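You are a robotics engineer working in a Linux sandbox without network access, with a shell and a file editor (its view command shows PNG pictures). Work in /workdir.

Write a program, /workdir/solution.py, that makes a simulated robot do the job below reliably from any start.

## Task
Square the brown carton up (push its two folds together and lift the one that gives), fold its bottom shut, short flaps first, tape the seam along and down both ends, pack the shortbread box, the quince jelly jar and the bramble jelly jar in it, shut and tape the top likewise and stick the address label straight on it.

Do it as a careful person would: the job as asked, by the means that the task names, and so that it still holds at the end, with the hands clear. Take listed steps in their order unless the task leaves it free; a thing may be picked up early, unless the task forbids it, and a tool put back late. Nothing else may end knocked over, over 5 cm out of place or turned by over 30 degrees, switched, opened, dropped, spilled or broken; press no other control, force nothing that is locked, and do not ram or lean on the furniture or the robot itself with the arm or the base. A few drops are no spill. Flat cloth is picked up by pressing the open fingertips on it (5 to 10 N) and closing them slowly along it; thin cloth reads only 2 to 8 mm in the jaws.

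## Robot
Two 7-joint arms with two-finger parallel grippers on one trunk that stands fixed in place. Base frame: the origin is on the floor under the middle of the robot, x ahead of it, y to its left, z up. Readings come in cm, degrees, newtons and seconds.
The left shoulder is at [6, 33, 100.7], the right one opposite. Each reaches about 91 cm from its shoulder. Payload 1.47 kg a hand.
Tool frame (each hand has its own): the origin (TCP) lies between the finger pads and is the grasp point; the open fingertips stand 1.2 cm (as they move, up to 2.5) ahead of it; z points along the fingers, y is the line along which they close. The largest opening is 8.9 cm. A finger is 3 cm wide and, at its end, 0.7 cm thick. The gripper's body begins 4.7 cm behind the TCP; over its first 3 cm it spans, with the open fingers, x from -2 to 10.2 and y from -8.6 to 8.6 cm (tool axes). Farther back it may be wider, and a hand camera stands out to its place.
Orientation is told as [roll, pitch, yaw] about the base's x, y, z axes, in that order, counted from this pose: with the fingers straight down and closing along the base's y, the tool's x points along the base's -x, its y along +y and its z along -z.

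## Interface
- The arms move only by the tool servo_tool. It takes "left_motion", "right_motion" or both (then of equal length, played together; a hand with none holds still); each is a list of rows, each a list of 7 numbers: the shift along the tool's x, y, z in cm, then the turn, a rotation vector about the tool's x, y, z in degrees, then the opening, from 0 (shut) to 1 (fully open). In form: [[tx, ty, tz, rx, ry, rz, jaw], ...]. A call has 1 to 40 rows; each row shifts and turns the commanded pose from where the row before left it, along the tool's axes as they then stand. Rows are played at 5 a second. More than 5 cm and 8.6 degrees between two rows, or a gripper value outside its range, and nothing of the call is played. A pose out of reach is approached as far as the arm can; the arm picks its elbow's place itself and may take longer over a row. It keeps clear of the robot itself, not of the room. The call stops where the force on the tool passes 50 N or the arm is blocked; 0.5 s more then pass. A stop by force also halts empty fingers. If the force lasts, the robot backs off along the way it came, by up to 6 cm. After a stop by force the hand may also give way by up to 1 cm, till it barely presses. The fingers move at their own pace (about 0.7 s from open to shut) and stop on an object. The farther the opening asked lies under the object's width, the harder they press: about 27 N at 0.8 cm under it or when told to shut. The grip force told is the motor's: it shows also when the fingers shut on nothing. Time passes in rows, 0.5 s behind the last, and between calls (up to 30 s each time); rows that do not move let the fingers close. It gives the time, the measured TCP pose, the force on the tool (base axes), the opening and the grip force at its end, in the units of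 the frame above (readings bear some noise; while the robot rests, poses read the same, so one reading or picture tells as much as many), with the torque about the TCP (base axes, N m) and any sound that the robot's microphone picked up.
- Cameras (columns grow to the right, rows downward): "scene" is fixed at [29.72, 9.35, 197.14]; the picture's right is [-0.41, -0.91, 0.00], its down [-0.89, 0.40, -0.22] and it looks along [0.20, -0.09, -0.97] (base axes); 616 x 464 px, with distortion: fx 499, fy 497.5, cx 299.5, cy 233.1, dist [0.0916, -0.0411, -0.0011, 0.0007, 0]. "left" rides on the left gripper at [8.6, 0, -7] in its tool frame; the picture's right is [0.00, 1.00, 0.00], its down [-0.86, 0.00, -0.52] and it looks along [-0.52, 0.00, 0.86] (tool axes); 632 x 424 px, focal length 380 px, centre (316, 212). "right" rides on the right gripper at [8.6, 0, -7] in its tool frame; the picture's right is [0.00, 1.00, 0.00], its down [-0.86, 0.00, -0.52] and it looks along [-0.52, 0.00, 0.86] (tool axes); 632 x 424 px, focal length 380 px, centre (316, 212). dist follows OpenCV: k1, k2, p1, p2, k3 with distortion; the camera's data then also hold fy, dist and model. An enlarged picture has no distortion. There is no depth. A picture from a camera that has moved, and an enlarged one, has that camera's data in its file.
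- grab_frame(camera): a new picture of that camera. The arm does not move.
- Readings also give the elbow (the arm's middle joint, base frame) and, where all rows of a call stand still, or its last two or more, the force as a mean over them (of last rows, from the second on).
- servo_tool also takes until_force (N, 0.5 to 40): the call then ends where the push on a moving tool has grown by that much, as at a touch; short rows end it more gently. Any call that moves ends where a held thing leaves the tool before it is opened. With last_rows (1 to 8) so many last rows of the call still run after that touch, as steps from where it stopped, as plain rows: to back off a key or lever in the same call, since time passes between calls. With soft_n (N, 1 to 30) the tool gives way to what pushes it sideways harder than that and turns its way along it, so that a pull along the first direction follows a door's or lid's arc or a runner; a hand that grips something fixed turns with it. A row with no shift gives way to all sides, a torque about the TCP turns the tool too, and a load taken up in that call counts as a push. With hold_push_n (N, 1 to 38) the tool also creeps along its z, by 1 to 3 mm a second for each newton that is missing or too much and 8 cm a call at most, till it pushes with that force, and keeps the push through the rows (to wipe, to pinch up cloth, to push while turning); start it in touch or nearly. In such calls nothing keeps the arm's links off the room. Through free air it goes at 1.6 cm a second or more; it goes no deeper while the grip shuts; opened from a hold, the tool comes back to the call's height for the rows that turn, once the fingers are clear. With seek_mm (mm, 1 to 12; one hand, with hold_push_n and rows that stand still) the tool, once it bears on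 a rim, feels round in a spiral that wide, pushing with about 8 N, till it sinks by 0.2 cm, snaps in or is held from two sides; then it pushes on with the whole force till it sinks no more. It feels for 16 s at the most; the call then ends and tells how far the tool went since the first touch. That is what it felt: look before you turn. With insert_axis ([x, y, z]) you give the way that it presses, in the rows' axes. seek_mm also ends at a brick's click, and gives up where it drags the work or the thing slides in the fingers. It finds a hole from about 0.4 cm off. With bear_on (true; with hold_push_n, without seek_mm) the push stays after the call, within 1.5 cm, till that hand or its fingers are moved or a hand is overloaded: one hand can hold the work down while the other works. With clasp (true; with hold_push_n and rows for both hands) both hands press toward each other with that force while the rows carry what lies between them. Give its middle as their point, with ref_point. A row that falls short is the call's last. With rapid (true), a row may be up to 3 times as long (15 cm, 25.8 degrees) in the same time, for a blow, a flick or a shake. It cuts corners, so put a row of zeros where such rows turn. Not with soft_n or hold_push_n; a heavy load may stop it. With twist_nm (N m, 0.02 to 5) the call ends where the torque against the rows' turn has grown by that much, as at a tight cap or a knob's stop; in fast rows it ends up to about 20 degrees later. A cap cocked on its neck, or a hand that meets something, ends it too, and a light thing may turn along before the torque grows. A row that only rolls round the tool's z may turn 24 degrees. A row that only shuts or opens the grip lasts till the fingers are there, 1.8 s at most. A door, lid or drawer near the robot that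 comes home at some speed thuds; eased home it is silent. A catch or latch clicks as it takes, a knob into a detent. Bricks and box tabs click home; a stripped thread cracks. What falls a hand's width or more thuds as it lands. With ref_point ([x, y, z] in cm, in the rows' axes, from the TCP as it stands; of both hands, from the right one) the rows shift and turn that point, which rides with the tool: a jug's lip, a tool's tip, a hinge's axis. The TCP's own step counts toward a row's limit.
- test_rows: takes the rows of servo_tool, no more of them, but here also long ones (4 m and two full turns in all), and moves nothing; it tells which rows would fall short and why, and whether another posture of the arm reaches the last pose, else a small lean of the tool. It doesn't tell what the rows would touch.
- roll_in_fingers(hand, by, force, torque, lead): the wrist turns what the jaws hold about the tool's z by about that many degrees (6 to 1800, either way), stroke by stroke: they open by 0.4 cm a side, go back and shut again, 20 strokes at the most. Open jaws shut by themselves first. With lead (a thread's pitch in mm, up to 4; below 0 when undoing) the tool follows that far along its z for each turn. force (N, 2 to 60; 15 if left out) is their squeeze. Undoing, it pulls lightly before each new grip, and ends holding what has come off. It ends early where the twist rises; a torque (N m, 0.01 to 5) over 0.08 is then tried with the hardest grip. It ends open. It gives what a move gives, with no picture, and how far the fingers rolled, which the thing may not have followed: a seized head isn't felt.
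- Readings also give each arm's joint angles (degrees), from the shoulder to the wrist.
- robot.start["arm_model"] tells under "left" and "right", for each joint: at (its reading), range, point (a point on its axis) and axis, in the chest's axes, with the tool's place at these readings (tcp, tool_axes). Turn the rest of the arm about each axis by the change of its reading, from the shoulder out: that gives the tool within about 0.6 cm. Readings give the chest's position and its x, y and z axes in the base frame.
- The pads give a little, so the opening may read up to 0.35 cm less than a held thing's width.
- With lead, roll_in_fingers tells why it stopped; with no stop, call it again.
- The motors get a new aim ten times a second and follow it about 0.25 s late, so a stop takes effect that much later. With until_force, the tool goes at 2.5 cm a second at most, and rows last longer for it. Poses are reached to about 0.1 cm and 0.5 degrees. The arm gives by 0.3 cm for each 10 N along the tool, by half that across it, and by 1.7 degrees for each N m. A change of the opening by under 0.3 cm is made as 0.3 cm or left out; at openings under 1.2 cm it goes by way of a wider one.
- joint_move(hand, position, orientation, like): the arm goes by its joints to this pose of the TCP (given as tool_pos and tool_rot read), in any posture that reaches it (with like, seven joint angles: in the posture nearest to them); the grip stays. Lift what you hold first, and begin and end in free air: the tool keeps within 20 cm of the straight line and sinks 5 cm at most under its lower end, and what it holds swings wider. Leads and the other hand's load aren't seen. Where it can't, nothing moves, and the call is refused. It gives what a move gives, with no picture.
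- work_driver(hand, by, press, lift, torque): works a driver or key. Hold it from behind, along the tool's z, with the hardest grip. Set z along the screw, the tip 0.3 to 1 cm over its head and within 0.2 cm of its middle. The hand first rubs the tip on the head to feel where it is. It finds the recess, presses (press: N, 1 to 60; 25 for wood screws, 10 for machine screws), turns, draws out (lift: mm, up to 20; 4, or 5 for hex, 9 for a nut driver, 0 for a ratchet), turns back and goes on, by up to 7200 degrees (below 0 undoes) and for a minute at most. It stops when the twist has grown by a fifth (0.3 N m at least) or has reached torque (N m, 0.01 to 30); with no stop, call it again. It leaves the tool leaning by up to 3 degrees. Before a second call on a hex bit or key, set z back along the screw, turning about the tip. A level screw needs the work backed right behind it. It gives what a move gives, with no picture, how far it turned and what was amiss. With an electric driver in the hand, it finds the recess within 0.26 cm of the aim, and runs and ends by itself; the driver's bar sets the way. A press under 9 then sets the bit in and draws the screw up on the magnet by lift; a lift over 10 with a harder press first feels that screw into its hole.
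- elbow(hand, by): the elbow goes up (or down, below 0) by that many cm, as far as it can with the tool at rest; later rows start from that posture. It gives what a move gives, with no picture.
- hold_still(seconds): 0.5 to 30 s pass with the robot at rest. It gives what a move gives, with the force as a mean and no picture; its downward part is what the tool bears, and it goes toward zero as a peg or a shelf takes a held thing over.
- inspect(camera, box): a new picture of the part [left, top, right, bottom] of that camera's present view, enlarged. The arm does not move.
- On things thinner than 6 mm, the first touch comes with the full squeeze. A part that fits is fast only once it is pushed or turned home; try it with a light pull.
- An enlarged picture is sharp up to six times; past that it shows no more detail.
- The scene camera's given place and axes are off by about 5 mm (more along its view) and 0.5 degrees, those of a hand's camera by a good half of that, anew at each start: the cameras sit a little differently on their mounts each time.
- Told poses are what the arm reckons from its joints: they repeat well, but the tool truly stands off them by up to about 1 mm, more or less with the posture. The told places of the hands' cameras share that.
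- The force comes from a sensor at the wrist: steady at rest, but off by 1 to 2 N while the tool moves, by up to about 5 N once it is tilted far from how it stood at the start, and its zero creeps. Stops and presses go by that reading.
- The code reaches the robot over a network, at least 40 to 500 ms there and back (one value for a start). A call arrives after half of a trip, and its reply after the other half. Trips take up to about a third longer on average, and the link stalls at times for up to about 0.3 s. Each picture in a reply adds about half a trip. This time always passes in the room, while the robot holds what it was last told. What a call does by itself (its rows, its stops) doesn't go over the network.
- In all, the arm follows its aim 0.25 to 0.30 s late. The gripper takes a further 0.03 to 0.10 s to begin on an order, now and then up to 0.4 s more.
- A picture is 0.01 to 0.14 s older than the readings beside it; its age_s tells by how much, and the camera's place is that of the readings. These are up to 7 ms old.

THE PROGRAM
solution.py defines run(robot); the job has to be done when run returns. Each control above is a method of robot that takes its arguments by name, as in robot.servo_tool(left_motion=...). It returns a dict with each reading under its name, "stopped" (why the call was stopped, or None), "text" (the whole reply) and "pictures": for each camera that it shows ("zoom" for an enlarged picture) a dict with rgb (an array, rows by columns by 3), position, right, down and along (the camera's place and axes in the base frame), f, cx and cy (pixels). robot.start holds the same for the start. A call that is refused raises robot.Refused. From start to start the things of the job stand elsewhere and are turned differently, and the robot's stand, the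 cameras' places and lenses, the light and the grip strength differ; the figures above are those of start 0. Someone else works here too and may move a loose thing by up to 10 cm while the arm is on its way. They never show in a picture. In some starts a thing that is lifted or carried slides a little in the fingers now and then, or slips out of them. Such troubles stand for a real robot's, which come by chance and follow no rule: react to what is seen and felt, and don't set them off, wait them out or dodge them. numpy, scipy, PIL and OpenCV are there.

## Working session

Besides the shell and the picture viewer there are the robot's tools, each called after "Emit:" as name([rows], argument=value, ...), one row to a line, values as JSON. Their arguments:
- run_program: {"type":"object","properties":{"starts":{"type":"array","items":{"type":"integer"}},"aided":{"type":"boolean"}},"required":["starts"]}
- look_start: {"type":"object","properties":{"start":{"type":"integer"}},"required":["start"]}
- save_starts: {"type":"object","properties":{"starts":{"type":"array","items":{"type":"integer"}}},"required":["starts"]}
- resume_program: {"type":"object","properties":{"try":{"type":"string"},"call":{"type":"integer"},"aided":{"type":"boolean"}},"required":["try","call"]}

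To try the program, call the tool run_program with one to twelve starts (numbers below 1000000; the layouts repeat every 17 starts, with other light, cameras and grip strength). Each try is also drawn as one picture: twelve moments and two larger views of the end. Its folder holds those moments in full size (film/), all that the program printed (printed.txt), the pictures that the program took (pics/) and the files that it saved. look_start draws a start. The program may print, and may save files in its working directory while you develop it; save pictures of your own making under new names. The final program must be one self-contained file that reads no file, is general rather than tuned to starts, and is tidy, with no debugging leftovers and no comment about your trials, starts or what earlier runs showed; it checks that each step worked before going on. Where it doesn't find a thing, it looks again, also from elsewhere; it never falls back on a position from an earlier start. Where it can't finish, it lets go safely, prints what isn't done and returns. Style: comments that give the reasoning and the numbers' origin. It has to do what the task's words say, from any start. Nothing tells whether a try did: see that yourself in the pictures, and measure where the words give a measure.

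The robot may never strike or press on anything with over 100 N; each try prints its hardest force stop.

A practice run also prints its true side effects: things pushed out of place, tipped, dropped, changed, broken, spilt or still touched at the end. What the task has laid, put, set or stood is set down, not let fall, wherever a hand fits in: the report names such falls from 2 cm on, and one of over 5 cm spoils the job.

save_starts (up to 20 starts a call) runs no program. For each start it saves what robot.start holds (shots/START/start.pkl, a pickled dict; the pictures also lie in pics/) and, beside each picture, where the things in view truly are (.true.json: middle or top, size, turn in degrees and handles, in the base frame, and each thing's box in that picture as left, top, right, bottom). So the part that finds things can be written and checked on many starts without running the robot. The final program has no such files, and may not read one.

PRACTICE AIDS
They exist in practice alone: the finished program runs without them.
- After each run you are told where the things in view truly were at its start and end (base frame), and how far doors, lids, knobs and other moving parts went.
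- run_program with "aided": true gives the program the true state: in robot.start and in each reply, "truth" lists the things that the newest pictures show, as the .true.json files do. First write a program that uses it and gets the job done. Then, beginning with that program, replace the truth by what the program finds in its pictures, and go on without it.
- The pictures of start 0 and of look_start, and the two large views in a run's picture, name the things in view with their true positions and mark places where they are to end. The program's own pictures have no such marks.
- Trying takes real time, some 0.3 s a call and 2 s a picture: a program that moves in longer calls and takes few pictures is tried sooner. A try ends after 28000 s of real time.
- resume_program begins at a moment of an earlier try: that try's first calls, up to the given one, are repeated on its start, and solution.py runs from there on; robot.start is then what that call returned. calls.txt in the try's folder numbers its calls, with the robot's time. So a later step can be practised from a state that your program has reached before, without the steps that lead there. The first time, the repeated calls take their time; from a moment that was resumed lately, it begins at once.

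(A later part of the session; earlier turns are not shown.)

```bash
cd /workdir && sed -n 800,1130p src/p3_job.py
```

```text
        finger over the long flap. The two hands' sideways pushes cancel.
        """
        arms = self.arms
        outward, across, point = self.at_mouth(foot)

        def span(hand, near, far, down):
            """The hand with the lower inner corners of its fingertips at near and far."""
            under = np.cross(unit(far - near), outward[hand])
            under *= -np.sign(under[2])
            axes = frame(under * cosd(66) - outward[hand] * sind(66), under)  # flatter, the camera meets the wall
            jaw = min(1, np.linalg.norm(far - near) / STROKE)
            return tips_at((near + far) / 2 - axes[:, 0] * HALF_FINGER - UP * down, axes, jaw)

        def on_flap(angle, r):
            """Across and up, for a point outside the far flap, r from its crease."""
            return (WIDTH / 2 - r * sind(angle) + BOARD * cosd(angle), 0.4 + r * cosd(angle) + BOARD * sind(angle))

        def spread(hand, out, z, down=0.0, roll=8):
            near = point(hand, out, -1.1, z)
            return span(hand, near, near + (across * cosd(roll) + UP * sind(roll)) * STROKE, down)

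        def far_flap(hand, angle, r, z=-0.4, down=1.5):
            return span(hand, point(hand, 8.5, -1.1, z), point(hand, 8.5, *on_flap(angle, r)), down)

        def near_flap(hand, angle, r, down=2.0, out=8, room=0):
            x, z = on_flap(angle, r)
            return span(hand, point(hand, out, -x - room, z), point(hand, out, 1.3 - room, 0.85), down)

        def both(pose, *stations):
            return {hand: [pose(hand, *station) for station in stations] for hand in HANDS}

        arms.move(**both(spread, (17, 12), (16, 6)))
        arms.approach(**both(spread, (15, 2.6), (8.5, 2.6)), step=1)
        arms.move(**both(spread, (8.5, -0.4, 1.5, 12)), step=0.8)
        # The jaws lag behind the arms, so each stretch is a call of its own.
        for stretch in ([(-15, 2.3), (0, 2.5), (15, 3.0), (30, 3.4)], [(45, 3.6), (60, 3.5)],
                        [(75, 3.4), (88, 3.4)], [(90, 3.4, 1.6, 1)]):
            arms.move(**both(far_flap, *stretch), step=0.5, swing=3)
        for hand in HANDS:  # one hand at a time changes its hold; the other keeps the far flap down
            here = arms.aim[hand]
            arms.go(hand, shifted(here, UP * 2.5), shifted(here, UP * 2.5 + outward[hand] * 6))
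            arms.go(hand, *[near_flap(hand, -25, 2.4, -1, 14, 1.5)] * 3)
            arms.go(hand, near_flap(hand, -25, 2.4, -1, 8, 1.5), step=2)
            arms.go(hand, near_flap(hand, -25, 2.4, -0.5), near_flap(hand, -22, 2.4), step=0.5)
        for stretch in ([(0, 3.2), (15, 3.9), (30, 4.3)], [(45, 4.3), (60, 4.0)], [(75, 3.6), (90, 3.3)]):
            arms.move(**both(near_flap, *stretch), step=0.5, swing=3)
        way_out = (3, 0), (5, 1), (7, 7), (16, 9)  # up first, so that the flaps rise freely
        arms.move(**{hand: [shifted(arms.aim[hand], UP * z + outward[hand] * s) for z, s in way_out]
                     for hand in HANDS}, step=1.5)

    def flaps_in(self, foot):
        """Whether the near, right, far and left flap are folded in, by the outline that agrees best."""
        self.see_carton(*flap_stances(foot))
        seen, shape = self.carton, standing(foot)

        def match(flap, angle):
            form = seen.form.copy()
            form[flap] = angle
            return agreement(self.views, shape, placed(shape, self.table, *seen.at[:2], seen.yaw, *form))
        angles = -10, 0, 10, 35, 50, 70, 90  # open, folded and sprung back, or shut
        return [max(angles, key=lambda angle: match(flap, angle)) > 30 for flap in (1, 2, 3, 4)]

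    def fold_shut(self, foot):
        """Folds the upper end's flaps in, the short ones first."""
        def in_place(fold):
            self.bring(flap_stances(foot))
            fold(foot)
        self.achieve(lambda: all(self.flaps_in(foot)[1::2]), lambda: in_place(self.fold_short_flaps))
        self.achieve(lambda: all(self.flaps_in(foot)), lambda: in_place(self.fold_long_flaps))

    # ------------------------------------------------------------ the tape gun

    def find_gun(self):
        """Brings the right hand over the gun and finds it from there, until it stays where it was seen."""
        for _ in range(4):
            before = self.gun
            way, joints = gun_way(before, before)
            self.arms.travel("right", shifted(way[0], UP * 20 + way[0].axes[:, 0] * 4, 1), joints)
            found = find([self.picture("right")], GUN, self.table, before.at, before.yaw, 14, 40)
            if found.match > GOOD_MATCH:
                self.gun = found
            else:
                self.search_gun()
            if self.gun_astray():
                self.fetch_gun()
                raise Setback("the tape gun is out of its lane")
            if self.gun is found and flat_distance(found.at, before.at) < 2 and abs(wrap(found.yaw - before.yaw)) < 10:
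                return
        raise Setback("the tape gun does not stay in its place")

    def search_gun(self):
        """Finds the gun however it has fallen, first from afar and then from near, and has it lie flat.

        Its steel plate hides a part of it from most sides, so even a true fit matches poorly.
        """
        def best(views, guess, radius):
            return max((find(views, stance, self.table, guess, radius=radius) for stance in GUN_STANCES),
                       key=lambda found: found.match)
        for views in self.overviews("tape gun", "right"):
            gun = best(views, vec(WORK_X + 8, views[0].eye[1]), 40)
            if gun.match > 0.15:
                views = [self.look(right=camera_at(gun.at + vec(-9, y, 38), gun.at + UP * 5))[0] for y in (-9, 7)]
                gun = best(views, gun.at, 12)
                if gun.match > 0.3:
                    break
        roll, pitch, _ = gun.form
        if abs(roll) < 45:
            self.gun = gun._replace(at=gun.at - turn(UP, gun.yaw)[:, :2] @ HUB[:2])
        elif roll > 135:
            self.stand_gun_on_edge(gun)
        elif roll < 0 and pitch < -35:
            self.lower_gun_by_tail(gun)
        else:
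            self.lay_gun_flat(gun)

    def lane_place(self, yaw):
        """Where a gun at that yaw is brought. It is turned the shorter way, so its handle may end at the back."""
        home = self.gun_home or self.gun
        offset = vec(-2.5, 0, 0) if cosd(yaw - home.yaw) > 0 else vec(13.5, 3.5, 0)  # both are within reach
        return home._replace(at=home.at + offset, yaw=yaw + wrap(home.yaw - yaw, 180))

    def lay_gun_flat(self, gun):
        """Takes a gun that stands on its edge by its roll, and sets it down in its lane, tilted onto its plate.

        It topples from a tilt of 25 degrees on; its pitch then becomes a turn.
        """
        arms, (roll, pitch, height) = self.arms, gun.form
        side, held, tilt = np.sign(roll), UP * (height + 2.5), 38
        place = self.lane_place(gun.yaw + side * pitch)
        yaw = place.yaw - side * pitch
        plate = heading(yaw + side * 90)
        # It topples about this edge, and follows the withdrawing fingers a little.
        edge = place.at + turn(UP, place.yaw)[:, :2] @ HUB[:2] - plate * (height + 2.5)
        grasp, _ = leant("right", Pose(gun.at + held, frame(-UP, -heading(gun.yaw)), 1))  # the camera over the handle
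        tipped = turn(np.cross(UP, plate), tilt)
        end = Pose(edge + tipped @ (held - plate * 2.5), tipped @ turn(UP, yaw - gun.yaw) @ grasp.axes)

        def lower():
            way = [pose._replace(at=vec(*pose.at[:2], grasp.at[2] + 9)) for pose in (arms.aim["right"], end)]
            arms.go("right", *[within_reach("right", pose) for pose in (*way, shifted(end, UP * 3))], step=2, swing=6)
            arms.go("right", shifted(end, -UP * 2), step=0.4, touch=4)
        # The last joint begins on the side of its range where it has to end; the tilt turns it by half as much.
        gain = side * tilt / 2
        spin = wrap(bearing(gun.at - SHOULDER["right"]) - yaw - 180 + gain) - gain + yaw - gun.yaw
        self.move_fallen_gun(grasp, spin, 5.7, lower, place)  # the roll with the plate behind it

    def lower_gun_by_tail(self, gun):
        """Takes a gun that has its handle in the air end-on, turns it as it hangs, and lays it in its lane.

        Its nose rests on the table as the tail sinks, and it swivels in the jaws by the last 30 degrees.
        """
        arms, (roll, pitch, height) = self.arms, gun.form
        place = self.lane_place((self.gun_home or self.gun).yaw)
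        along, side, face = (turn(UP, gun.yaw) @ turn(Y, -pitch) @ turn(X, roll)).T
        held = 16  # behind the hub; the tail then stays 2 cm short of the hand's body
        grasp, _ = leant("right", Pose(gun.at + UP * height - along * held - side * HUB[1], frame(along, face), 0.8))
        nose, length = place.at + heading(place.yaw) * GUN_LENGTH, GUN_LENGTH - HUB[0] + held

        def lower():
            here, spin = arms.aim["right"], arms.last["right_joint angles"][-1]
            yaw = wrap(bearing(here.axes[:, 0]) + spin) - spin  # counted so that the turn unwinds the last joint
            start, end = (vec(*at[:2], self.table + length + 3) for at in (here.at, place.at + X * 6))
            way = [Pose(start + (end - start) * s, rpy(0, 0, 180 + yaw + (place.yaw - yaw) * s)) for s in (0, 0.5, 1)]
            way += [Pose(nose - heading(place.yaw) * length * cosd(slope) + UP * (3 + length * sind(slope)),
                         rpy(0, min(60, 90 - slope), 180 + place.yaw)) for slope in (72, 58, 44, 30, 15, 1)]
            arms.go("right", *[within_reach("right", pose) for pose in way], step=1.5, swing=5)
        spin = wrap(bearing(grasp.at - SHOULDER["right"]) - bearing(face))
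        self.move_fallen_gun(grasp, spin, HANDLE_WIDTH, lower, place)

    def stand_gun_on_edge(self, gun):
        """Takes up a gun that lies on its face in the usual way, and gives it the first quarter turn.

        The hand ends nearly level, so it slants out over the table's front edge, between the carton
        and the label. The gun rights itself from 20 degrees, and its lowered tail keeps it off its nose.
        """
        arms, home = self.arms, self.gun_home or self.gun
        way, joints = gun_way(gun._replace(at=gun.at - turn(UP, gun.yaw) @ (HUB * (1, -1, 0))), home)
        axes = frame(heading(45) * cosd(20) - UP * sind(20), heading(135) * cosd(12) - UP * sind(12))
        end = Pose(vec(WORK_X, home.at[1] + 5, self.table + 5), axes)
        way[-2:] = shifted(end, UP * 16), shifted(end, UP * 5)

        def lower():
            arms.go("right", *way[nearest_turn(way, arms.aim["right"]):], step=3)
            arms.go("right", end, step=0.4, touch=4)
        self.move_fallen_gun(way[0], joints[-1], HANDLE_WIDTH, lower, home)

    def move_fallen_gun(self, grasp, spin, width, lower, place):
        """Grips it at grasp, with the last joint turned by about spin, lowers it to that place and lets go."""
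        arms = self.arms

        def put_back():
            lower()
            arms.carrying, self.gun = None, place
            arms.grip("right", 0.8)
            back = shifted(arms.aim["right"], -arms.aim["right"].axes[:, 2] * 7)
            arms.go("right", within_reach("right", back), step=1)
            arms.go("right", within_reach("right", shifted(back, UP * 16)))
        arms.travel("right", shifted(grasp, UP * 22), reaching_down(bearing(grasp.at - SHOULDER["right"]), spin))
        arms.go("right", within_reach("right", shifted(grasp, -grasp.axes[:, 2] * 10)))
        arms.go("right", grasp, step=0.7, touch=4)  # as deep as the plate lets the fingers go
        arms.grip("right", 0)
        if abs(arms.width("right") - width) > 0.9:
            arms.grip("right", 1)
            raise Setback("the fingers missed the fallen tape gun")
        arms.carrying, self.put_back = "right", put_back
        put_back()

    def gun_astray(self):
        """Whether it has fallen beyond upright reach, or too near the carton or the label for the hand."""
        gun, home = self.gun, self.gun_home
        if not home:
            return False
        ends = gun.at, gun.at + heading(gun.yaw) * GUN_LENGTH
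        off_lane = any(abs(y - home.at[1] - 2.5) > (10 if x > 76 else 5.5) for x, y, _ in ends)  # both end at x 74
        return off_lane or beyond_reach("right", gun_way(gun, home)[0][0]) > 1

    def fetch_gun(self):
        """Slides the gun into its lane under two fingertips on its hub, where its weight is."""
        arms, gun = self.arms, self.gun
        start = gun.at + turn(UP, gun.yaw) @ HUB
        view, = self.look(right=camera_at(start + vec(-8, -4, 30), start))
        gun = find([view], GUN, self.table, gun.at, gun.yaw, 8, 30)
        self.gun = self.lane_place(gun.yaw)
        start, end = (place.at + turn(UP, place.yaw) @ HUB for place in (gun, self.gun))
        spin = self.gun.yaw - gun.yaw
        # Friction turns it only while it slides, by about 3 degrees a cm, so it is jogged to and fro.
        spots = [start] + [end + vec(-3, -4, 0), end] * (1 + int(abs(spin) / 25))
        # The hand leans away from the carton, or toward the shoulder if its reach needs that. Both
        # fingertips have to be level either way: the roll overhangs the plate, and one alone tips it.
        yaw, lean = bearing(start - self.carton.at), -10
        if beyond_reach("right", Pose(start + UP * 3, rpy(0, lean, 180 + yaw))):
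            yaw = bearing(start - SHOULDER["right"])
            lean = 5 + leant("right", Pose(start + UP * 3, rpy(0, 0, 180 + yaw)))[1]

        def station(k, up):
            axes = rpy(0, lean, 180 + yaw + spin * k / (len(spots) - 1))
            middle = spots[k] + UP * up + axes[:, 0] * math.copysign(HALF_FINGER, lean)
            return within_reach("right", tips_at(middle, axes, 0.55))
        arms.travel("right", station(0, 20))
        arms.approach(right=[station(0, 8), station(0, 1)], step=1)
        depth = arms.press("right", UP, 14, arms.force("right")) - 1
        arms.go("right", *[station(k, -depth) for k in range(len(spots))], step=1, swing=4)
        arms.go("right", within_reach("right", shifted(arms.aim["right"], UP * 20)))

    def pick_gun(self):
        """Takes the gun and turns it round. It stays low over the table until the carton is held."""
        arms, expected = self.arms, self.gun
        self.find_gun()
        if not self.gun_home:
            self.gun_home = self.gun
            if self.gun.at[1] > expected.at[1] + 2:
                raise Setback("the tape gun has been moved toward the carton")
        way = gun_way(self.gun, self.gun_home)[0]
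        arms.go("right", within_reach("right", shifted(way[0], UP * 7)))
        arms.approach(right=way[:1], step=1)
        arms.grip("right", 0)
        if abs(arms.width("right") - HANDLE_WIDTH) > 0.7:
            arms.grip("right", 0.6)
            raise Setback("the fingers missed the gun's handle")
        arms.carrying, self.put_back = "right", self.return_gun
        self.handle = self.see_handle()
        arms.go("right", *way[1:-2], step=3)
        self.held_gun()

    def held_gun(self):
        """How the gun sits in the fingers: the tool's axes in the gun's, and the roller's place.

        It is nose heavy and may swivel; the hand can make up for a few degrees of that.
        """
        slope, depth, tail = self.see_handle()
        swivel, sunk = slope - self.handle[0], depth - self.handle[1]
        if not -7.5 < swivel < 3 or abs(sunk) > 0.9:
            raise Setback("the tape gun sits askew in the fingers")
        return turn(Y, swivel if abs(swivel) > 1.5 else 0), ROLLER - X * (TAIL - tail)  # less is within the error

    def see_handle(self):
        """The held handle's slope and depth in the tool's frame, and the place of its tail along x.

        Its width in each row of the picture tells how far away it is there.
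        """
        view = self.picture("right")
        _, patches = cv2.connectedComponents(view.masks["red"].astype(np.uint8))
        widths = (view.masks["red"] & (patches == patches[int(view.centre[1]), int(view.centre[0])])).sum(1)
        rays = CAMERA_AXES[2] + CAMERA_AXES[1] * (np.arange(len(widths))[:, None] - view.centre[1]) / view.focal
        top = min(np.argmax(widths > 30), 200)
        rows = np.arange(top + 70, 300)  # between its rounded tail and the fingers
        x, _, z = (CAMERA_AT + rays[rows] * HANDLE_WIDTH * view.focal / np.maximum(1, widths[rows, None])).T
        slope, depth = np.polyfit(x, z, 1)
        if np.std(z - slope * x) > 0.1:
            raise Setback("the gun's handle is not in the fingers as it should be")
        tail = CAMERA_AT + rays[top] * (1.2 - CAMERA_AT[2]) / rays[top, 2]  # its lower edge is 1.2 ahead of the TCP
        return math.degrees(math.atan(slope)), depth, tail[0] if top else TAIL

    def return_gun(self):
        """Lays the gun down where it was first taken up, from wherever the hand is."""
        arms, here = self.arms, self.arms.aim["right"]
        way = gun_way(self.gun_home, self.gun_home)[0]
        if flat_distance(here.at, way[-1].at) > 15 and here.axes[2, 2] > -0.5:  # it is at the carton
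            high = max(here.at[2], self.table + 42)
            arms.go("right", *[pose._replace(at=vec(*pose.at[:2], high)) for pose in (here, way[-1])], swing=6)
        else:
            way = way[:1 + nearest_turn(way, here)]
        arms.go("right", *way[:0:-1], step=3)
        arms.go("right", shifted(way[0], -UP * 0.5), step=0.3, touch=5)
        arms.carrying = None
        arms.grip("right", 0.6)
        arms.shift("right", UP * 22)
        arms.ready("right")
        self.gun = self.gun_home

    def run_tape(self, foot):
        """Rolls the tape up the right end, along the seam and down the left end, and cuts it.

        The tape takes where the roller presses with over 4 N. The left hand holds the carton all
        the while: ahead of the roller at first, then behind it.
        """
        arms = self.arms
        top = self.carton.at + UP * (foot + SHUT_END)
        ahead = -heading(self.carton.yaw)
        wall = END + ROLLER_RADIUS
        place = vec(0, 0, 0)  # the roller's aim: along the seam, above the top, and the gun's lean

        def gun_at(s, z, lean):
            barrel, side = ahead * sind(lean) - UP * cosd(lean), np.cross(UP, ahead)
            axes = frame(-side, -barrel)
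            # At the first end the wrist hangs low; skewing the gun lifts it over the label's stand.
            low = self.table + 21 - (top + UP * z - axes @ roller)[2]
            if lean > 0 and low > 0:
                axes = turn(ahead, math.degrees(math.asin(low / WRIST))) @ axes
            return Pose(top + ahead * s + UP * z - axes @ roller, axes @ swivel)
```

```bash
cd /workdir && sed -n 1130,1460p src/p3_job.py
```

```text
        def roll(*stations, step=0.7, swing=3):
            arms.go("right", *[gun_at(*station) for station in stations], step=step, swing=swing)
            place[:] = stations[-1]

        def bear(normal, force, stiffness):
            """The walls are pressed just enough for the tape; more would push the carton along."""
            gone = arms.press("right", ahead * normal[0] + UP * normal[1], force, zero, stiffness)
            place[:2] -= vec(*normal) * gone

        def get_past(normal, *wider):
            """The roller may catch on the flaps' ends at an edge, and then has to go round it wider."""
            for _ in range(3):
                if (arms.force("right") - zero) @ normal > 3.5:
                    roll(place + wider)

        def hold(pose, force):
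            """Presses the carton onto the table, hard enough for friction to bear the roller's push."""
            arms.go("left", within_reach("left", shifted(pose, UP * 12)), shifted(pose, UP * 5))
            arms.go("left", shifted(pose, UP * 1.5), step=1)
            arms.go("left", shifted(pose, -UP * 0.3), step=0.7)
            arms.press("left", UP, force, left_zero)
            arms.shift("left", (arms.force("left") - left_zero) * vec(0.08, 0.08, 0))  # eases the sideways push
            arms.press("left", UP, force, left_zero)

        # The spread fingertips come down on both long flaps at once.
        axes = frame(-UP * cosd(40) - ahead * sind(40), ahead)
        first_hold = tips_at(top + ahead * 9 - axes[:, 0] * HALF_FINGER, axes, 0.5)
        arms.travel("left", shifted(first_hold, UP * 16))
        left_zero = arms.force("left")
        hold(first_hold, 15)
        arms.go("right", *gun_way(self.gun_home, self.gun_home)[0][-2:], step=3)
        swivel, roller = self.held_gun()

        # A steep lean keeps the wall's push from prying the jaws open; the roll must clear the table.
        lean = 60 if foot > SHUT_END else 52
        roll((-wall - 6, 0, 35), step=3, swing=6)
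        roll((-wall - 2.5, -TAPE_DOWN, lean), step=2)
        roll((-wall - 0.8, -TAPE_DOWN, lean))
        zero = arms.force("right")
        arms.heard.clear()
        bear((-1, 0), 6.5, 12)
        roll((place[0], -2.4, lean))
        bear((-1, 0), 6.5, 12)
        here = arms.measured("right")  # the touch tells where the roller truly is along the seam
        error = (here.at + here.axes @ swivel.T @ roller - top) @ ahead + wall
        roll((place[0], -0.8, lean))
        if "rip" not in arms.heard:
            raise Setback("the tape did not take")
        # The push tips the carton, whose near end rises by up to 0.7 cm.
        roll((error - 11.6, 0.1, lean), (error - 11.3, 1, lean - 5), (error - 10.5, 1.6, lean - 10), step=0.4)
        get_past(-ahead, 0, 0.6, 0)
        roll((error - 10, place[1] - 0.3, 0))
        for s in (-10, -4, 2):
            if s > -10:
                roll((s, place[1], -9), step=1)  # at this lean the push passes through the grip
            bear((0, 1), 9, 20)

        # The tape now holds the flaps. The left hand makes way, and comes back over the gun.
        here = arms.aim["left"]
        aside = Pose(vec(52, top[1] + 50, self.table + 38), rpy(0, 20, 180))
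        arms.go("left", shifted(here, UP * 4), shifted(here, UP * 8 + ahead * 4), aside)
        bear((0, 1), 9, 20)
        roll((9, place[1], -9), step=1)
        roll((9, place[1] + 0.25, -40), (9, place[1] + 0.1, -70))
        # Wide, where the walls bear the push, and steep, to leave the gun room for the cut.
        axes = frame(-UP * cosd(10) - ahead * sind(10), -ahead)
        second_hold = tips_at(top - ahead * 2 + axes[:, 0] * HALF_FINGER, axes, 1)
        above_hold = within_reach("left", shifted(second_hold, UP * 14))
        crossing = Pose(vec(58, top[1] + 20, self.table + 46), turn(np.cross(UP, ahead), 8) @ axes, 1)
        try:
            arms.go("left", crossing, above_hold)
            arms.raise_elbow("left")
            left_zero = arms.force("left")
            hold(second_hold, 18)
            bear((0, 1), 5.5, 8)
            roll((error + 10.2, place[1], -70))
            roll((error + 11.3, 1.1, -72), (error + 12.4, 0.5, -80), (error + 12.6, -1.6, -80), step=0.5)
            get_past(UP, 0.7, 0, 0)
            bear((1, 0), 6, 12)
            for z in (-2.6, 0.6 - TAPE_DOWN):  # the level gun sags by the rest
                roll((place[0], z, -80))
                bear((1, 0), 6, 12)
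            # Raising the handle brings the blade against the carton.
            end = place[0]
            for lean in (-55, -45, -40, -35):
                roll((end + 0.3, z, lean))
                if arms.heard[-1] == "snap":
                    break
            # The handle sinks to let the left hand by; farther out, the right wrist meets the left shoulder.
            roll((end + 1.5, z, -45), (end + 1.5, z, -62), step=1.5, swing=6)
        finally:  # the arms are crossed: come what may, the left hand leaves the way it came
            crossed = arms.aim["left"].at[1] < crossing.at[1] - 8
            arms.go("left", *([above_hold, crossing] if crossed else []), aside)
        roll((end + 2, z, -45), (end + 2, 5, -30), (end - 4, 10, -10), step=3, swing=6)

    def tape_holds(self, foot):
        """Whether tape covers the whole seam, on both flaps, and runs 3 cm down both ends."""
        along, across = carton_axes(self.carton.yaw)
        top = self.carton.at + UP * (foot + SHUT_END)
        ends = {"left": -along, "right": along}
        views = self.look(**{hand: camera_at(top + out * 25 - across * 12 + UP * 25, top + out * 4 - across * 2)
                             for hand, out in ends.items()})

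        def taped(view, places, offsets):
            """Tape is more orange than card by 0.7 to 1.1; glare may halve that."""
            orange = view.red - view.blue
            strip, card = (view.sample(orange, view.project(np.array([[p + across * x for x in xs] for p in places])))
                           for xs in (offsets, (-5.3, 5.3)))
            return strip - card.min(1, keepdims=True) > 0.35

        seam = [top + along * s for s in np.linspace(-9.5, 9.5, 20)]
        covered = np.any([taped(view, seam, (-0.8, 0.8)) for view in views], 0).mean()
        down = [taped(view, [top + out * END - UP * z for z in (1, 2, 3)], (-1, 0, 1)).any(1).all()
                for view, out in zip(views, ends.values())]
        return covered > 0.9 and all(down)

    def gun_is_home(self):
        """Whether it lies where it was taken up, well within the 5 cm and 30 degrees that are allowed."""
        if not self.gun_home:
            return True
        self.find_gun()
        self.arms.ready("right")
        return flat_distance(self.gun.at, self.gun_home.at) < 3 and abs(wrap(self.gun.yaw - self.gun_home.yaw)) < 12

    def put_gun_away(self):
        self.achieve(self.gun_is_home, lambda: (self.pick_gun(), self.return_gun()))

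    def tape(self, foot):
        """Tapes the upper end. Its seam is set square to the right arm, which then reaches both ends alike."""
        stances = standing(foot, 86, 50, 50), standing(foot, 90, 90, 90, 3)

        def get_ready():
            self.make_room()  # in case the gun has been moved
            self.fold_shut(foot)  # or a flap has come up
            y = self.work_y(TAPING_GAP)
            place = vec(WORK_X + max(0, y - 7) * 0.4, y, self.table)  # keeps the right wrist off the left shoulder
            self.bring(stances, place, bearing(place - SHOULDER["right"]) - 90)
            self.pick_gun()

        def action():
            self.attempt(get_ready, tries=8)
            self.run_tape(foot)
            self.return_gun()

        def done():
            with contextlib.suppress(Failed):  # the carton can still be finished; the last step tries again
                self.put_gun_away()
            self.bring(stances)
            return self.tape_holds(foot)
        self.achieve(done, action, tries=5)

    # ------------------------------------------------------------ the label

    def take_label(self):
        """Pinches the label's free end, on the near side of its stand, and lifts it off."""
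        arms, at = self.arms, self.label.at
        views = self.look(right=camera_at(vec(min(at[0] - 8, 58), at[1], self.table + 34), at + UP * 4))
        self.label = self.search(LABEL, "label", "right", views)
        outward = bearing(self.label.at - SHOULDER["right"])
        yaw = outward + wrap(self.label.yaw - outward, 180)
        middle = self.label.at + UP * (self.label.form[0] + 0.2)

        def at_stand(back, up, jaw=0.25):
            return pinch(middle - heading(yaw) * back + UP * up, yaw, 20, jaw)

        def put_back():
            arms.go("right", at_stand(0, 18), at_stand(0, 6), swing=6)
            arms.go("right", at_stand(0, 0.3), step=0.7, touch=5)
            self.let_go_label(at_stand(3, 0.4), at_stand(8, 6))
        arms.travel("right", at_stand(6, 15), (outward - 10, 30, 0, 110, 0, -20, 90))
        arms.go("right", at_stand(6, 3), at_stand(6, 3))
        arms.approach(right=[at_stand(2.5, 0.4), at_stand(0, 0)], step=1)
        arms.grip("right", 0)
        arms.carrying, self.put_back = "right", put_back
        arms.go("right", at_stand(0, 6), at_stand(0, 18), step=1.5)

    def let_go_label(self, *way_out):
        """The jaws open only a little, or the lower finger would lift the label off again."""
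        self.arms.carrying = None
        self.arms.grip("right", 0.15)
        self.arms.go("right", *[pose._replace(jaw=0.15) for pose in way_out], step=0.7)

    def label_place(self):
        """The middle of the near top flap, and the yaw along it toward the left."""
        return self.carton.at + UP * 2 * SHUT_END - carton_axes(self.carton.yaw)[1] * WIDTH / 4, self.carton.yaw + 180

    def label_view(self):
        """The left hand's pose for a look from over the label's place, out of the right hand's way."""
        middle, yaw = self.label_place()
        return camera_at(middle + heading(yaw) * 6 + UP * 31, middle + X * 2, -heading(yaw))

    def lay_label(self):
        """Lays the label on the near top flap, after a look at how it hangs in the fingers."""
        arms = self.arms
        middle, yaw = self.label_place()
        arms.go("right", pinch(vec(56, (middle[1] + self.label.at[1]) / 2, self.table + 26), 50, 25))
        arms.travel("left", self.label_view())
        for _ in range(3):
            hover, hover_yaw = middle + UP * 8, yaw
            arms.go("right", pinch(hover + UP * 3, yaw, 25), pinch(hover, yaw, 25), swing=6)
            view = self.picture("left")
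            carton = find([view], SEALED, self.table, self.carton.at, self.carton.yaw, 14, 40)
            if carton.match < GOOD_MATCH:
                raise Setback("the carton is no longer where it was")
            self.carton = carton
            middle, yaw = self.label_place()
            if flat_distance(middle, hover) < 2:
                break
        hanging = label_at(hover[2] - self.table - PINCHED * sind(35), 35, 0.5)  # it droops 10 more than the hand
        held = find([view], hanging, self.table, hover, hover_yaw, 6, 30)
        if held.match < 0.2:  # the upper finger hides a fifth of it, which halves the match
            raise Setback("the label is not in the fingers")
        skew = wrap(held.yaw - hover_yaw)
        middle = middle - heading(yaw + 90) * ((held.at - hover) @ heading(hover_yaw + 90) - PINCHED * sind(skew))

        def on_top(ahead, up, tilt):
            return pinch(middle + heading(yaw) * ahead + UP * up, yaw - skew, tilt)
        way_out = on_top(-3, 2.6, 35), on_top(-8, 5, 35), on_top(-12, 11, 35)
        self.put_back = lambda: self.let_go_label(*way_out)
        # The hanging end touches first and sticks; the hand then sinks on an arc round it.
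        arms.go("right", on_top(1.3, 7, 25), on_top(1.3, 5.4, 25), step=1)
        arms.go("right", on_top(1.2, 4.4, 25), on_top(0.7, 3.1, 25), on_top(0.2, 1.6, 35), step=0.5)
        self.dab(middle, yaw, [(4, 0)])
        self.let_go_label(*way_out)
        arms.go("right", on_top(-18, 16, 35))
        self.dab(middle, yaw, [(s, side) for s in (4.2, 2.1, 0, -2.1, -4.2) for side in (-1.2, 1.2)])
        arms.shift("left", UP * 14)

    def dab(self, middle, yaw, spots):
        """Presses the left fingertips on these spots of the label; a wipe would drag the carton along."""
        arms, along, across = self.arms, heading(yaw), heading(yaw - 90)
        for s, side in spots:
            down = tips_at(middle + along * s + across * side, frame(-UP * cosd(25) - along * sind(25), across), 0)
            if arms.aim["left"].at[2] > down.at[2] + 10:
                arms.go("left", shifted(down, along * 4 + UP * 14), shifted(down, UP * 6))
            arms.go("left", shifted(arms.aim["left"], UP * 2), shifted(down, UP * 1.5), step=1.5)
            zero = arms.force("left")
            arms.go("left", down, step=0.7)
            arms.press("left", UP, 8, zero)

    def label_sticks(self):
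        """Whether the label is on the carton. Once there it cannot be taken off, so it has to be straight."""
        self.see_carton(SEALED)
        view, = self.look(left=self.label_view())
        middle, yaw = self.label_place()
        found = find([view] + self.views, label_at(2 * SHUT_END), self.table, middle, yaw, 12)
        if found.match > GOOD_MATCH and abs(wrap(found.yaw - yaw, 180)) > 6:
            raise Failed("the label sticks askew")
        return found.match > GOOD_MATCH

    def stick_label(self):
        def action():
            self.bring([SEALED])
            self.take_label()
            self.lay_label()
        self.achieve(self.label_sticks, action)

    # ------------------------------------------------------------ all of it

    def prepare(self):
        self.attempt(self.survey)
        self.attempt(self.feel_table)
        self.make_room()

    def square_up(self):
        def lay_out():
            self.achieve(self.flat_is_placed, self.place_flat, tries=4)

        def first_look():
            lay_out()
            self.calibrate()

        def action():
            if self.carton.form[0] < 10:
                lay_out()
            self.square()

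        def squared():
            self.see_carton(FLAT, lying(45, 20), SQUARED)
            return self.carton.form[0] > 72  # the clasp and the short flaps do the rest
        self.attempt(first_look)
        self.achieve(squared, action, tries=4)

    def fold_bottom(self):
        self.turn_over(SQUARED, standing(OPEN_END), OPEN_END, SIDE)
        self.fold_shut(OPEN_END)

    def stand_upright(self):
        """The bottom was taped while it was uppermost; two quarter turns bring it down."""
        on_side = lying(90, 1, far_shut=True)
        self.turn_over(standing(OPEN_END, 90, 90, 90, 3), on_side, SIDE, OPEN_END)
        self.turn_over(on_side, standing(SHUT_END), SHUT_END, SIDE)

    def pack_all(self):
        self.stand_upright()
        for good in GOODS:
            self.achieve(lambda: self.is_packed(good), lambda: self.pack(good), tries=4)
            self.goods.pop(good, None)

    def steps(self):
        return [("finding the things", self.prepare),
                ("squaring the carton", self.square_up),
                ("folding the bottom", self.fold_bottom),
                ("taping the bottom", lambda: self.tape(OPEN_END)),
                ("packing", self.pack_all),
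                ("folding the top", lambda: self.fold_shut(SHUT_END)),
                ("taping the top", lambda: self.tape(SHUT_END)),
                ("sticking the label on", self.stick_label),
                ("putting the tape gun back", self.put_gun_away)]


def run(robot):
    job = Job(robot)
    steps = job.steps()
    for number, (_, step) in enumerate(steps):
        try:
            step()
        except (Failed, Setback, robot.Refused) as trouble:
            job.withdraw()
            print(f"Stopped, since {trouble}. Not done: {', '.join(name for name, _ in steps[number:])}.")
            return
    job.withdraw()
    print("The carton is packed, taped and labelled.")
```

```bash
cd /workdir && cp -r src tmp/src_124 && src/mk final && wc -l solution.py && grep -n -E "open\(|pickle|print\(|truth|imwrite|save" solution.py; sed -n 1,90p solution.py; python dev/mc.py 2>&1 | tail -5
```

```text
2095 solution.py
2092:            print(f"Stopped, since {trouble}. Not done: {', '.join(name for name, _ in steps[number:])}.")
2095:    print("The carton is packed, taped and labelled.")
"""Makes up the flat carton, packs it, tapes it and labels it.

Lengths are in cm, angles in degrees and forces in newtons, in the base frame.
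The file has four parts: geometry, seeing, moving, and the steps of the job.

Every step is a look, an action and another look, and is tried afresh if that shows a fault.
Offsets in the waypoints are clearances: 1 to 3 cm before a touch, a few times the cameras'
error; 8 to 20 cm for passing over, a flap's height and more. Rows are 1 cm or less where
a hand bears on something, since a stop comes a row late.
"""
import contextlib
import math
import re
from collections import namedtuple

import cv2
import numpy as np
from scipy.spatial.transform import Rotation

# ---------------------------------------------------------------- geometry

X, Y, UP = np.eye(3)
HANDS = ("left", "right")
SHOULDER = {"left": np.array([6, 33, 100.7]), "right": np.array([6, -33, 100.7])}
FINGERS_DOWN = np.diag([-1.0, 1.0, -1.0])  # the tool's axes at roll, pitch and yaw 0

# The carton, measured on it. Its creases lie in the board's inner face.
LENGTH, WIDTH, BOARD, FLAP = 21.0, 12.0, 0.35, 6.1
LONG_WALL, SHORT_WALL = 9.1, 8.4  # the short flaps are creased one board lower at each end
OPEN_END = LONG_WALL / 2 + FLAP  # from the walls' middle to the rim of open flaps
SHUT_END = LONG_WALL / 2 + BOARD  # and to the outside of shut ones
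SIDE = WIDTH / 2 + BOARD
END = LENGTH / 2 + BOARD


class Failed(Exception):
    """A step did not work and cannot be made good."""


def vec(*values):
    return np.array(values, float)


def unit(v):
    return np.asarray(v, float) / np.linalg.norm(v)


def sind(angle):
    return math.sin(math.radians(angle))


def cosd(angle):
    return math.cos(math.radians(angle))


def wrap(angle, period=360):
    return (angle + period / 2) % period - period / 2


def heading(yaw):
    return vec(cosd(yaw), sind(yaw), 0)


def bearing(v):
    return math.degrees(math.atan2(v[1], v[0]))


def flat_distance(a, b):
    return math.hypot(a[0] - b[0], a[1] - b[1])


def turn(axis, angle):
    return cv2.Rodrigues(unit(axis) * math.radians(angle))[0]


def rpy(roll, pitch, yaw):
    return Rotation.from_euler("xyz", [roll, pitch, yaw], degrees=True).as_matrix() @ FINGERS_DOWN


def frame(z, x):
    """Axes with the given z, and x as near to the given one as can be."""
    z = unit(z)
    x = unit(x - z * np.dot(x, z))
    return np.column_stack([x, np.cross(z, x), z])


# ---------------------------------------------------------------- seeing
#
# Only the hands' cameras are used: they are the truer ones and can go close.
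# Each thing is a set of convex bodies of one colour. Its outline is first slid
5 {} flat reach short: share>0.5 0.00 max 0.0
10 {} flat reach short: share>0.5 0.00 max 0.0
15 {} flat reach short: share>0.5 0.00 max 0.0
20 {} flat reach short: share>0.5 0.00 max 0.0
25 {'o put the shortbread box aside': 21} flat reach short: share>0.5 0.02 max 1.6
```

Emit:
run_program(starts=[224,225,226,227,228,229,230,231,232,233,234,235])

```text
start 224: the program ran to its end; ended at 1329 s after 655 calls; force stops 0; side effects: none; picture: runs/124_start224/film.png
truly, at the start (base frame, cm): brown carton middle [65.5, 6.9, 74.2], turned -107.0 degrees; shortbread box middle [72.4, 39.2, 76.2], turned 94.0 degrees; brown carton inside top [61.7, 8.0, 80.3], turned -107.0 degrees; quince jelly jar middle [64.6, 28.5, 77.0], turned -107.0 degrees; bramble jelly jar middle [76.4, 27.5, 77.0], turned -69.0 degrees; address label middle [65.5, -38.3, 81.5], turned -100.0 degrees; brown carton right bottom flap middle [53.7, -6.7, 74.4], turned to -0.0 degrees (shut 90.0, open 0.0); brown carton left bottom flap middle [59.9, 13.3, 74.8], turned to 0.0 degrees (shut 90.0, open 0.0); brown carton back bottom flap middle [54.6, -2.3, 75.0], turned to 0.0 degrees (shut 90.0, open 0.0); brown carton right wall middle [60.6, -8.9, 74.4], turned to 2.0 degrees (shut 90.0, open 0.0); brown carton front bottom flap middle [58.2, 9.1, 74.2], turned to 0.0 degrees (shut 90.0, open 0.0); brown carton back wall middle [61.9, -4.6, 75.0], turned to 178.0 degrees (shut 90.0, open 0.0); brown carton left wall middle [66.8, 11.2, 74.8], turned to 2.0 degrees (shut 90.0, open 0.0); brown carton back top flap middle [69.2, -6.8, 75.0], turned to 0.0 degrees (shut 90.0, open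 0.0); red tape gun middle [71.9, -23.8, 76.9], turned 5.0 degrees; brown carton left top flap middle [73.7, 9.0, 74.8], turned to 0.0 degrees (shut 90.0, open 0.0)
truly, at the end (base frame, cm): brown carton middle [67.7, 4.8, 78.7], turned -90.0 degrees; address label middle [58.4, 4.7, 83.5], turned -1.0 degrees; brown carton left top flap middle [61.5, 12.4, 82.9], turned to 89.7 degrees (shut 90.0, open 0.0); brown carton left wall middle [61.5, 15.4, 78.7], turned to 89.8 degrees (shut 90.0, open 0.0); label stand middle [68.1, -38.8, 77.7], turned -100.0 degrees; brown carton back top flap middle [58.4, 4.7, 83.3], turned to 90.1 degrees (shut 90.0, open 0.0); red tape gun middle [72.2, -23.9, 76.9], turned 4.0 degrees; brown carton front top flap middle [64.6, 4.8, 83.3], turned to 90.1 degrees (shut 90.0, open 0.0); brown carton right top flap middle [61.5, -2.9, 82.9], turned to 89.7 degrees (shut 90.0, open 0.0); brown carton right wall middle [61.5, -5.9, 78.7], turned to 89.8 degrees (shut 90.0, open 0.0); brown carton back wall middle [55.3, 4.7, 78.7], turned to 90.2 degrees (shut 90.0, open 0.0)
truly, parts that move: brown carton right bottom flap turns from 90 (shut) to 0 (open) degrees: -0 at the start, -0 to 113.8 on the way, 89.6 at the end; brown carton left bottom flap turns from 90 (shut) to 0 (open) degrees: 0 at the start, 0 to 114.1 on the way, 89.6 at the end; brown carton back bottom flap turns from 90 (shut) to 0 (open) degrees: 0 at the start, 0 to 91.4 on the way, 90 at the end; brown carton right wall turns from 90 (shut) to 0 (open) degrees: 2 at the start, 2 to 90.1 on the way, 89.8 at the end; brown carton front bottom flap turns from 90 (shut) to 0 (open) degrees: 0 at the start, 0 to 90.5 on the way, 90 at the end; brown carton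 back wall turns from 90 (shut) to 0 (open) degrees: 178 at the start, 45 to 178 on the way, 90.2 at the end; brown carton left wall turns from 90 (shut) to 0 (open) degrees: 2 at the start, 2 to 135 on the way, 89.8 at the end; brown carton back top flap turns from 90 (shut) to 0 (open) degrees: 0 at the start, -1.8 to 90.4 on the way, 90.1 at the end
The carton is packed, taped and labelled.

start 225: the program ran to its end; ended at 1489 s after 672 calls; force stops 0; side effects: none; picture: runs/124_start225/film.png
truly, at the start (base frame, cm): brown carton middle [61.2, 10.4, 74.2], turned -94.0 degrees; shortbread box middle [66.1, 31.8, 76.2], turned 108.0 degrees; brown carton inside top [57.2, 10.7, 80.3], turned -94.0 degrees; quince jelly jar middle [80.0, 28.0, 77.0], turned -91.0 degrees; bramble jelly jar middle [63.0, 46.3, 77.0], turned 30.0 degrees; address label middle [70.8, -40.8, 81.5], turned -74.0 degrees; brown carton left bottom flap middle [54.3, 15.4, 74.8], turned to 0.0 degrees (shut 90.0, open 0.0); brown carton back bottom flap middle [52.6, -1.0, 75.0], turned to 0.0 degrees (shut 90.0, open 0.0); brown carton front bottom flap middle [53.5, 11.0, 74.2], turned to 0.0 degrees (shut 90.0, open 0.0); brown carton left wall middle [61.5, 14.9, 74.8], turned to 2.0 degrees (shut 90.0, open 0.0); brown carton back wall middle [60.3, -1.6, 75.0], turned to 178.0 degrees (shut 90.0, open 0.0); brown carton left top flap middle [68.7, 14.3, 74.8], turned to 0.0 degrees (shut 90.0, open 0.0); brown carton back top flap middle [67.9, -2.1, 75.0], turned to 0.0 degrees (shut 90.0, open 0.0)
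truly, at the end (base frame, cm): brown carton middle [67.8, 4.7, 78.7], turned -90.0 degrees; address label middle [58.6, 4.7, 83.5], turned 0.0 degrees; brown carton left top flap middle [61.6, 12.3, 82.9], turned to 89.7 degrees (shut 90.0, open 0.0); brown carton left wall middle [61.6, 15.3, 78.7], turned to 89.7 degrees (shut 90.0, open 0.0); brown carton back top flap middle [58.5, 4.6, 83.3], turned to 90.1 degrees (shut 90.0, open 0.0); label stand middle [73.4, -40.1, 77.7], turned -74.0 degrees; red tape gun middle [72.0, -23.9, 76.9], turned 5.0 degrees; brown carton front top flap middle [64.7, 4.7, 83.3], turned to 90.1 degrees (shut 90.0, open 0.0); brown carton right top flap middle [61.6, -3.0, 82.9], turned to 89.7 degrees (shut 90.0, open 0.0); brown carton right wall middle [61.6, -6.0, 78.7], turned to 89.7 degrees (shut 90.0, open 0.0); brown carton back wall middle [55.4, 4.6, 78.7], turned to 90.3 degrees (shut 90.0, open 0.0)
truly, parts that move: brown carton left bottom flap turns from 90 (shut) to 0 (open) degrees: 0 at the start, 0 to 114.2 on the way, 89.6 at the end; brown carton back bottom flap turns from 90 (shut) to 0 (open) degrees: 0 at the start, 0 to 91.4 on the way, 90 at the end; brown carton front bottom flap turns from 90 (shut) to 0 (open) degrees: 0 at the start, 0 to 90.4 on the way, 90 at the end; brown carton left wall turns from 90 (shut) to 0 (open) degrees: 2 at the start, 2 to 135 on the way, 89.7 at the end; brown carton back wall turns from 90 (shut) to 0 (open) degrees: 178 at the start, 45 to 178 on the way, 90.3 at the end; brown carton left top flap turns from 90 (shut) to 0 (open) degrees: 0 at the start, -4.1 to 108.9 on the way, 89.7 at the end; brown carton back top flap turns from 90 (shut) to 0 (open) degrees: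 0 at the start, -4.4 to 90.5 on the way, 90.1 at the end; brown carton front top flap turns from 90 (shut) to 0 (open) degrees: 0 at the start, -0.3 to 91.2 on the way, 90.1 at the end
The carton is packed, taped and labelled.

start 226: the program ran to its end; ended at 1494 s after 686 calls; force stops 0; side effects: none; picture: runs/124_start226/film.png
truly, at the start (base frame, cm): brown carton middle [65.4, -17.5, 74.2], turned -130.0 degrees; shortbread box middle [69.1, 5.6, 76.2], turned -119.0 degrees; brown carton inside top [62.4, -14.9, 80.3], turned -130.0 degrees; quince jelly jar middle [58.1, 1.5, 77.0], turned -50.0 degrees; bramble jelly jar middle [57.8, 17.1, 77.0], turned -154.0 degrees; address label middle [65.4, -68.9, 81.5], turned -94.0 degrees; brown carton back wall middle [57.7, -26.6, 75.0], turned to 178.0 degrees (shut 90.0, open 0.0); brown carton right bottom flap middle [49.2, -25.4, 74.4], turned to -0.0 degrees (shut 90.0, open 0.0); brown carton back bottom flap middle [51.8, -21.7, 75.0], turned to 0.0 degrees (shut 90.0, open 0.0); brown carton back top flap middle [63.5, -31.6, 75.0], turned to 0.0 degrees (shut 90.0, open 0.0); brown carton front bottom flap middle [59.5, -12.6, 74.2], turned to 0.0 degrees (shut 90.0, open 0.0); brown carton front top flap middle [71.2, -22.4, 74.2], turned to 0.0 degrees (shut 90.0, open 0.0); brown carton left bottom flap middle [62.8, -9.4, 74.8], turned to 0.0 degrees (shut 90.0, open 0.0); brown carton left wall middle [68.3, -14.0, 74.8], turned to 2.0 degrees (shut 90.0, open 0.0); brown carton left top flap middle [73.8, -18.7, 74.8], turned to 0.0 degrees (shut 90.0, open 0.0); red tape gun middle [71.9, -53.8, 76.9], turned 5.0 degrees
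truly, at the end (base frame, cm): brown carton middle [67.8, -5.0, 78.7], turned -90.0 degrees; address label middle [58.6, -5.3, 83.5], turned 0.0 degrees; brown carton right top flap middle [61.6, -12.6, 82.9], turned to 89.7 degrees (shut 90.0, open 0.0); brown carton right wall middle [61.6, -15.7, 78.7], turned to 89.8 degrees (shut 90.0, open 0.0); brown carton back top flap middle [58.5, -5.0, 83.3], turned to 90.1 degrees (shut 90.0, open 0.0); brown carton front top flap middle [64.7, -5.0, 83.3], turned to 90.1 degrees (shut 90.0, open 0.0); brown carton left top flap middle [61.6, 2.6, 82.9], turned to 89.7 degrees (shut 90.0, open 0.0); brown carton back wall middle [55.4, -5.0, 78.7], turned to 90.2 degrees (shut 90.0, open 0.0); brown carton left wall middle [61.6, 5.7, 78.7], turned to 89.8 degrees (shut 90.0, open 0.0); red tape gun middle [71.9, -53.9, 76.9], turned 5.0 degrees
truly, parts that move: brown carton back wall turns from 90 (shut) to 0 (open) degrees: 178 at the start, 45 to 178 on the way, 90.2 at the end; brown carton right bottom flap turns from 90 (shut) to 0 (open) degrees: -0 at the start, -0 to 114 on the way, 89.6 at the end; brown carton back bottom flap turns from 90 (shut) to 0 (open) degrees: 0 at the start, 0 to 90.5 on the way, 90 at the end; brown carton back top flap turns from 90 (shut) to 0 (open) degrees: 0 at the start, -5.1 to 90.5 on the way, 90.1 at the end; brown carton front bottom flap turns from 90 (shut) to 0 (open) degrees: 0 at the start, 0 to 90.5 on the way, 90 at the end; brown carton front top flap turns from 90 (shut) to 0 (open) degrees: 0 at the start, -0.5 to 91.9 on the way, 90.1 at the end; brown carton left bottom flap turns from 90 (shut) to 0 (open) degrees: 0 at the start, 0 to 113.9 on the way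, 89.6 at the end; brown carton left wall turns from 90 (shut) to 0 (open) degrees: 2 at the start, 2 to 135 on the way, 89.8 at the end
The carton is packed, taped and labelled.

start 227: the program ran to its end; ended at 1500 s after 652 calls; force stops 0; side effects: none; picture: runs/124_start227/film.png
truly, at the start (base frame, cm): shortbread box middle [75.1, 32.3, 76.2], turned -120.0 degrees; brown carton inside top [62.7, 0.2, 80.3], turned -69.0 degrees; quince jelly jar middle [60.0, 21.8, 77.0], turned -177.0 degrees; bramble jelly jar middle [70.8, 19.6, 77.0], turned 42.0 degrees; address label middle [70.4, -46.1, 81.5], turned -116.0 degrees; brown carton back bottom flap middle [63.5, -12.3, 75.0], turned to 0.0 degrees (shut 90.0, open 0.0); brown carton front bottom flap middle [59.2, -1.1, 74.2], turned to 0.0 degrees (shut 90.0, open 0.0); brown carton left bottom flap middle [58.0, 3.2, 74.8], turned to 0.0 degrees (shut 90.0, open 0.0); brown carton back wall middle [70.6, -9.6, 75.0], turned to 178.0 degrees (shut 90.0, open 0.0); brown carton left wall middle [64.8, 5.8, 74.8], turned to 2.0 degrees (shut 90.0, open 0.0); red tape gun middle [71.9, -28.8, 76.9], turned 5.0 degrees
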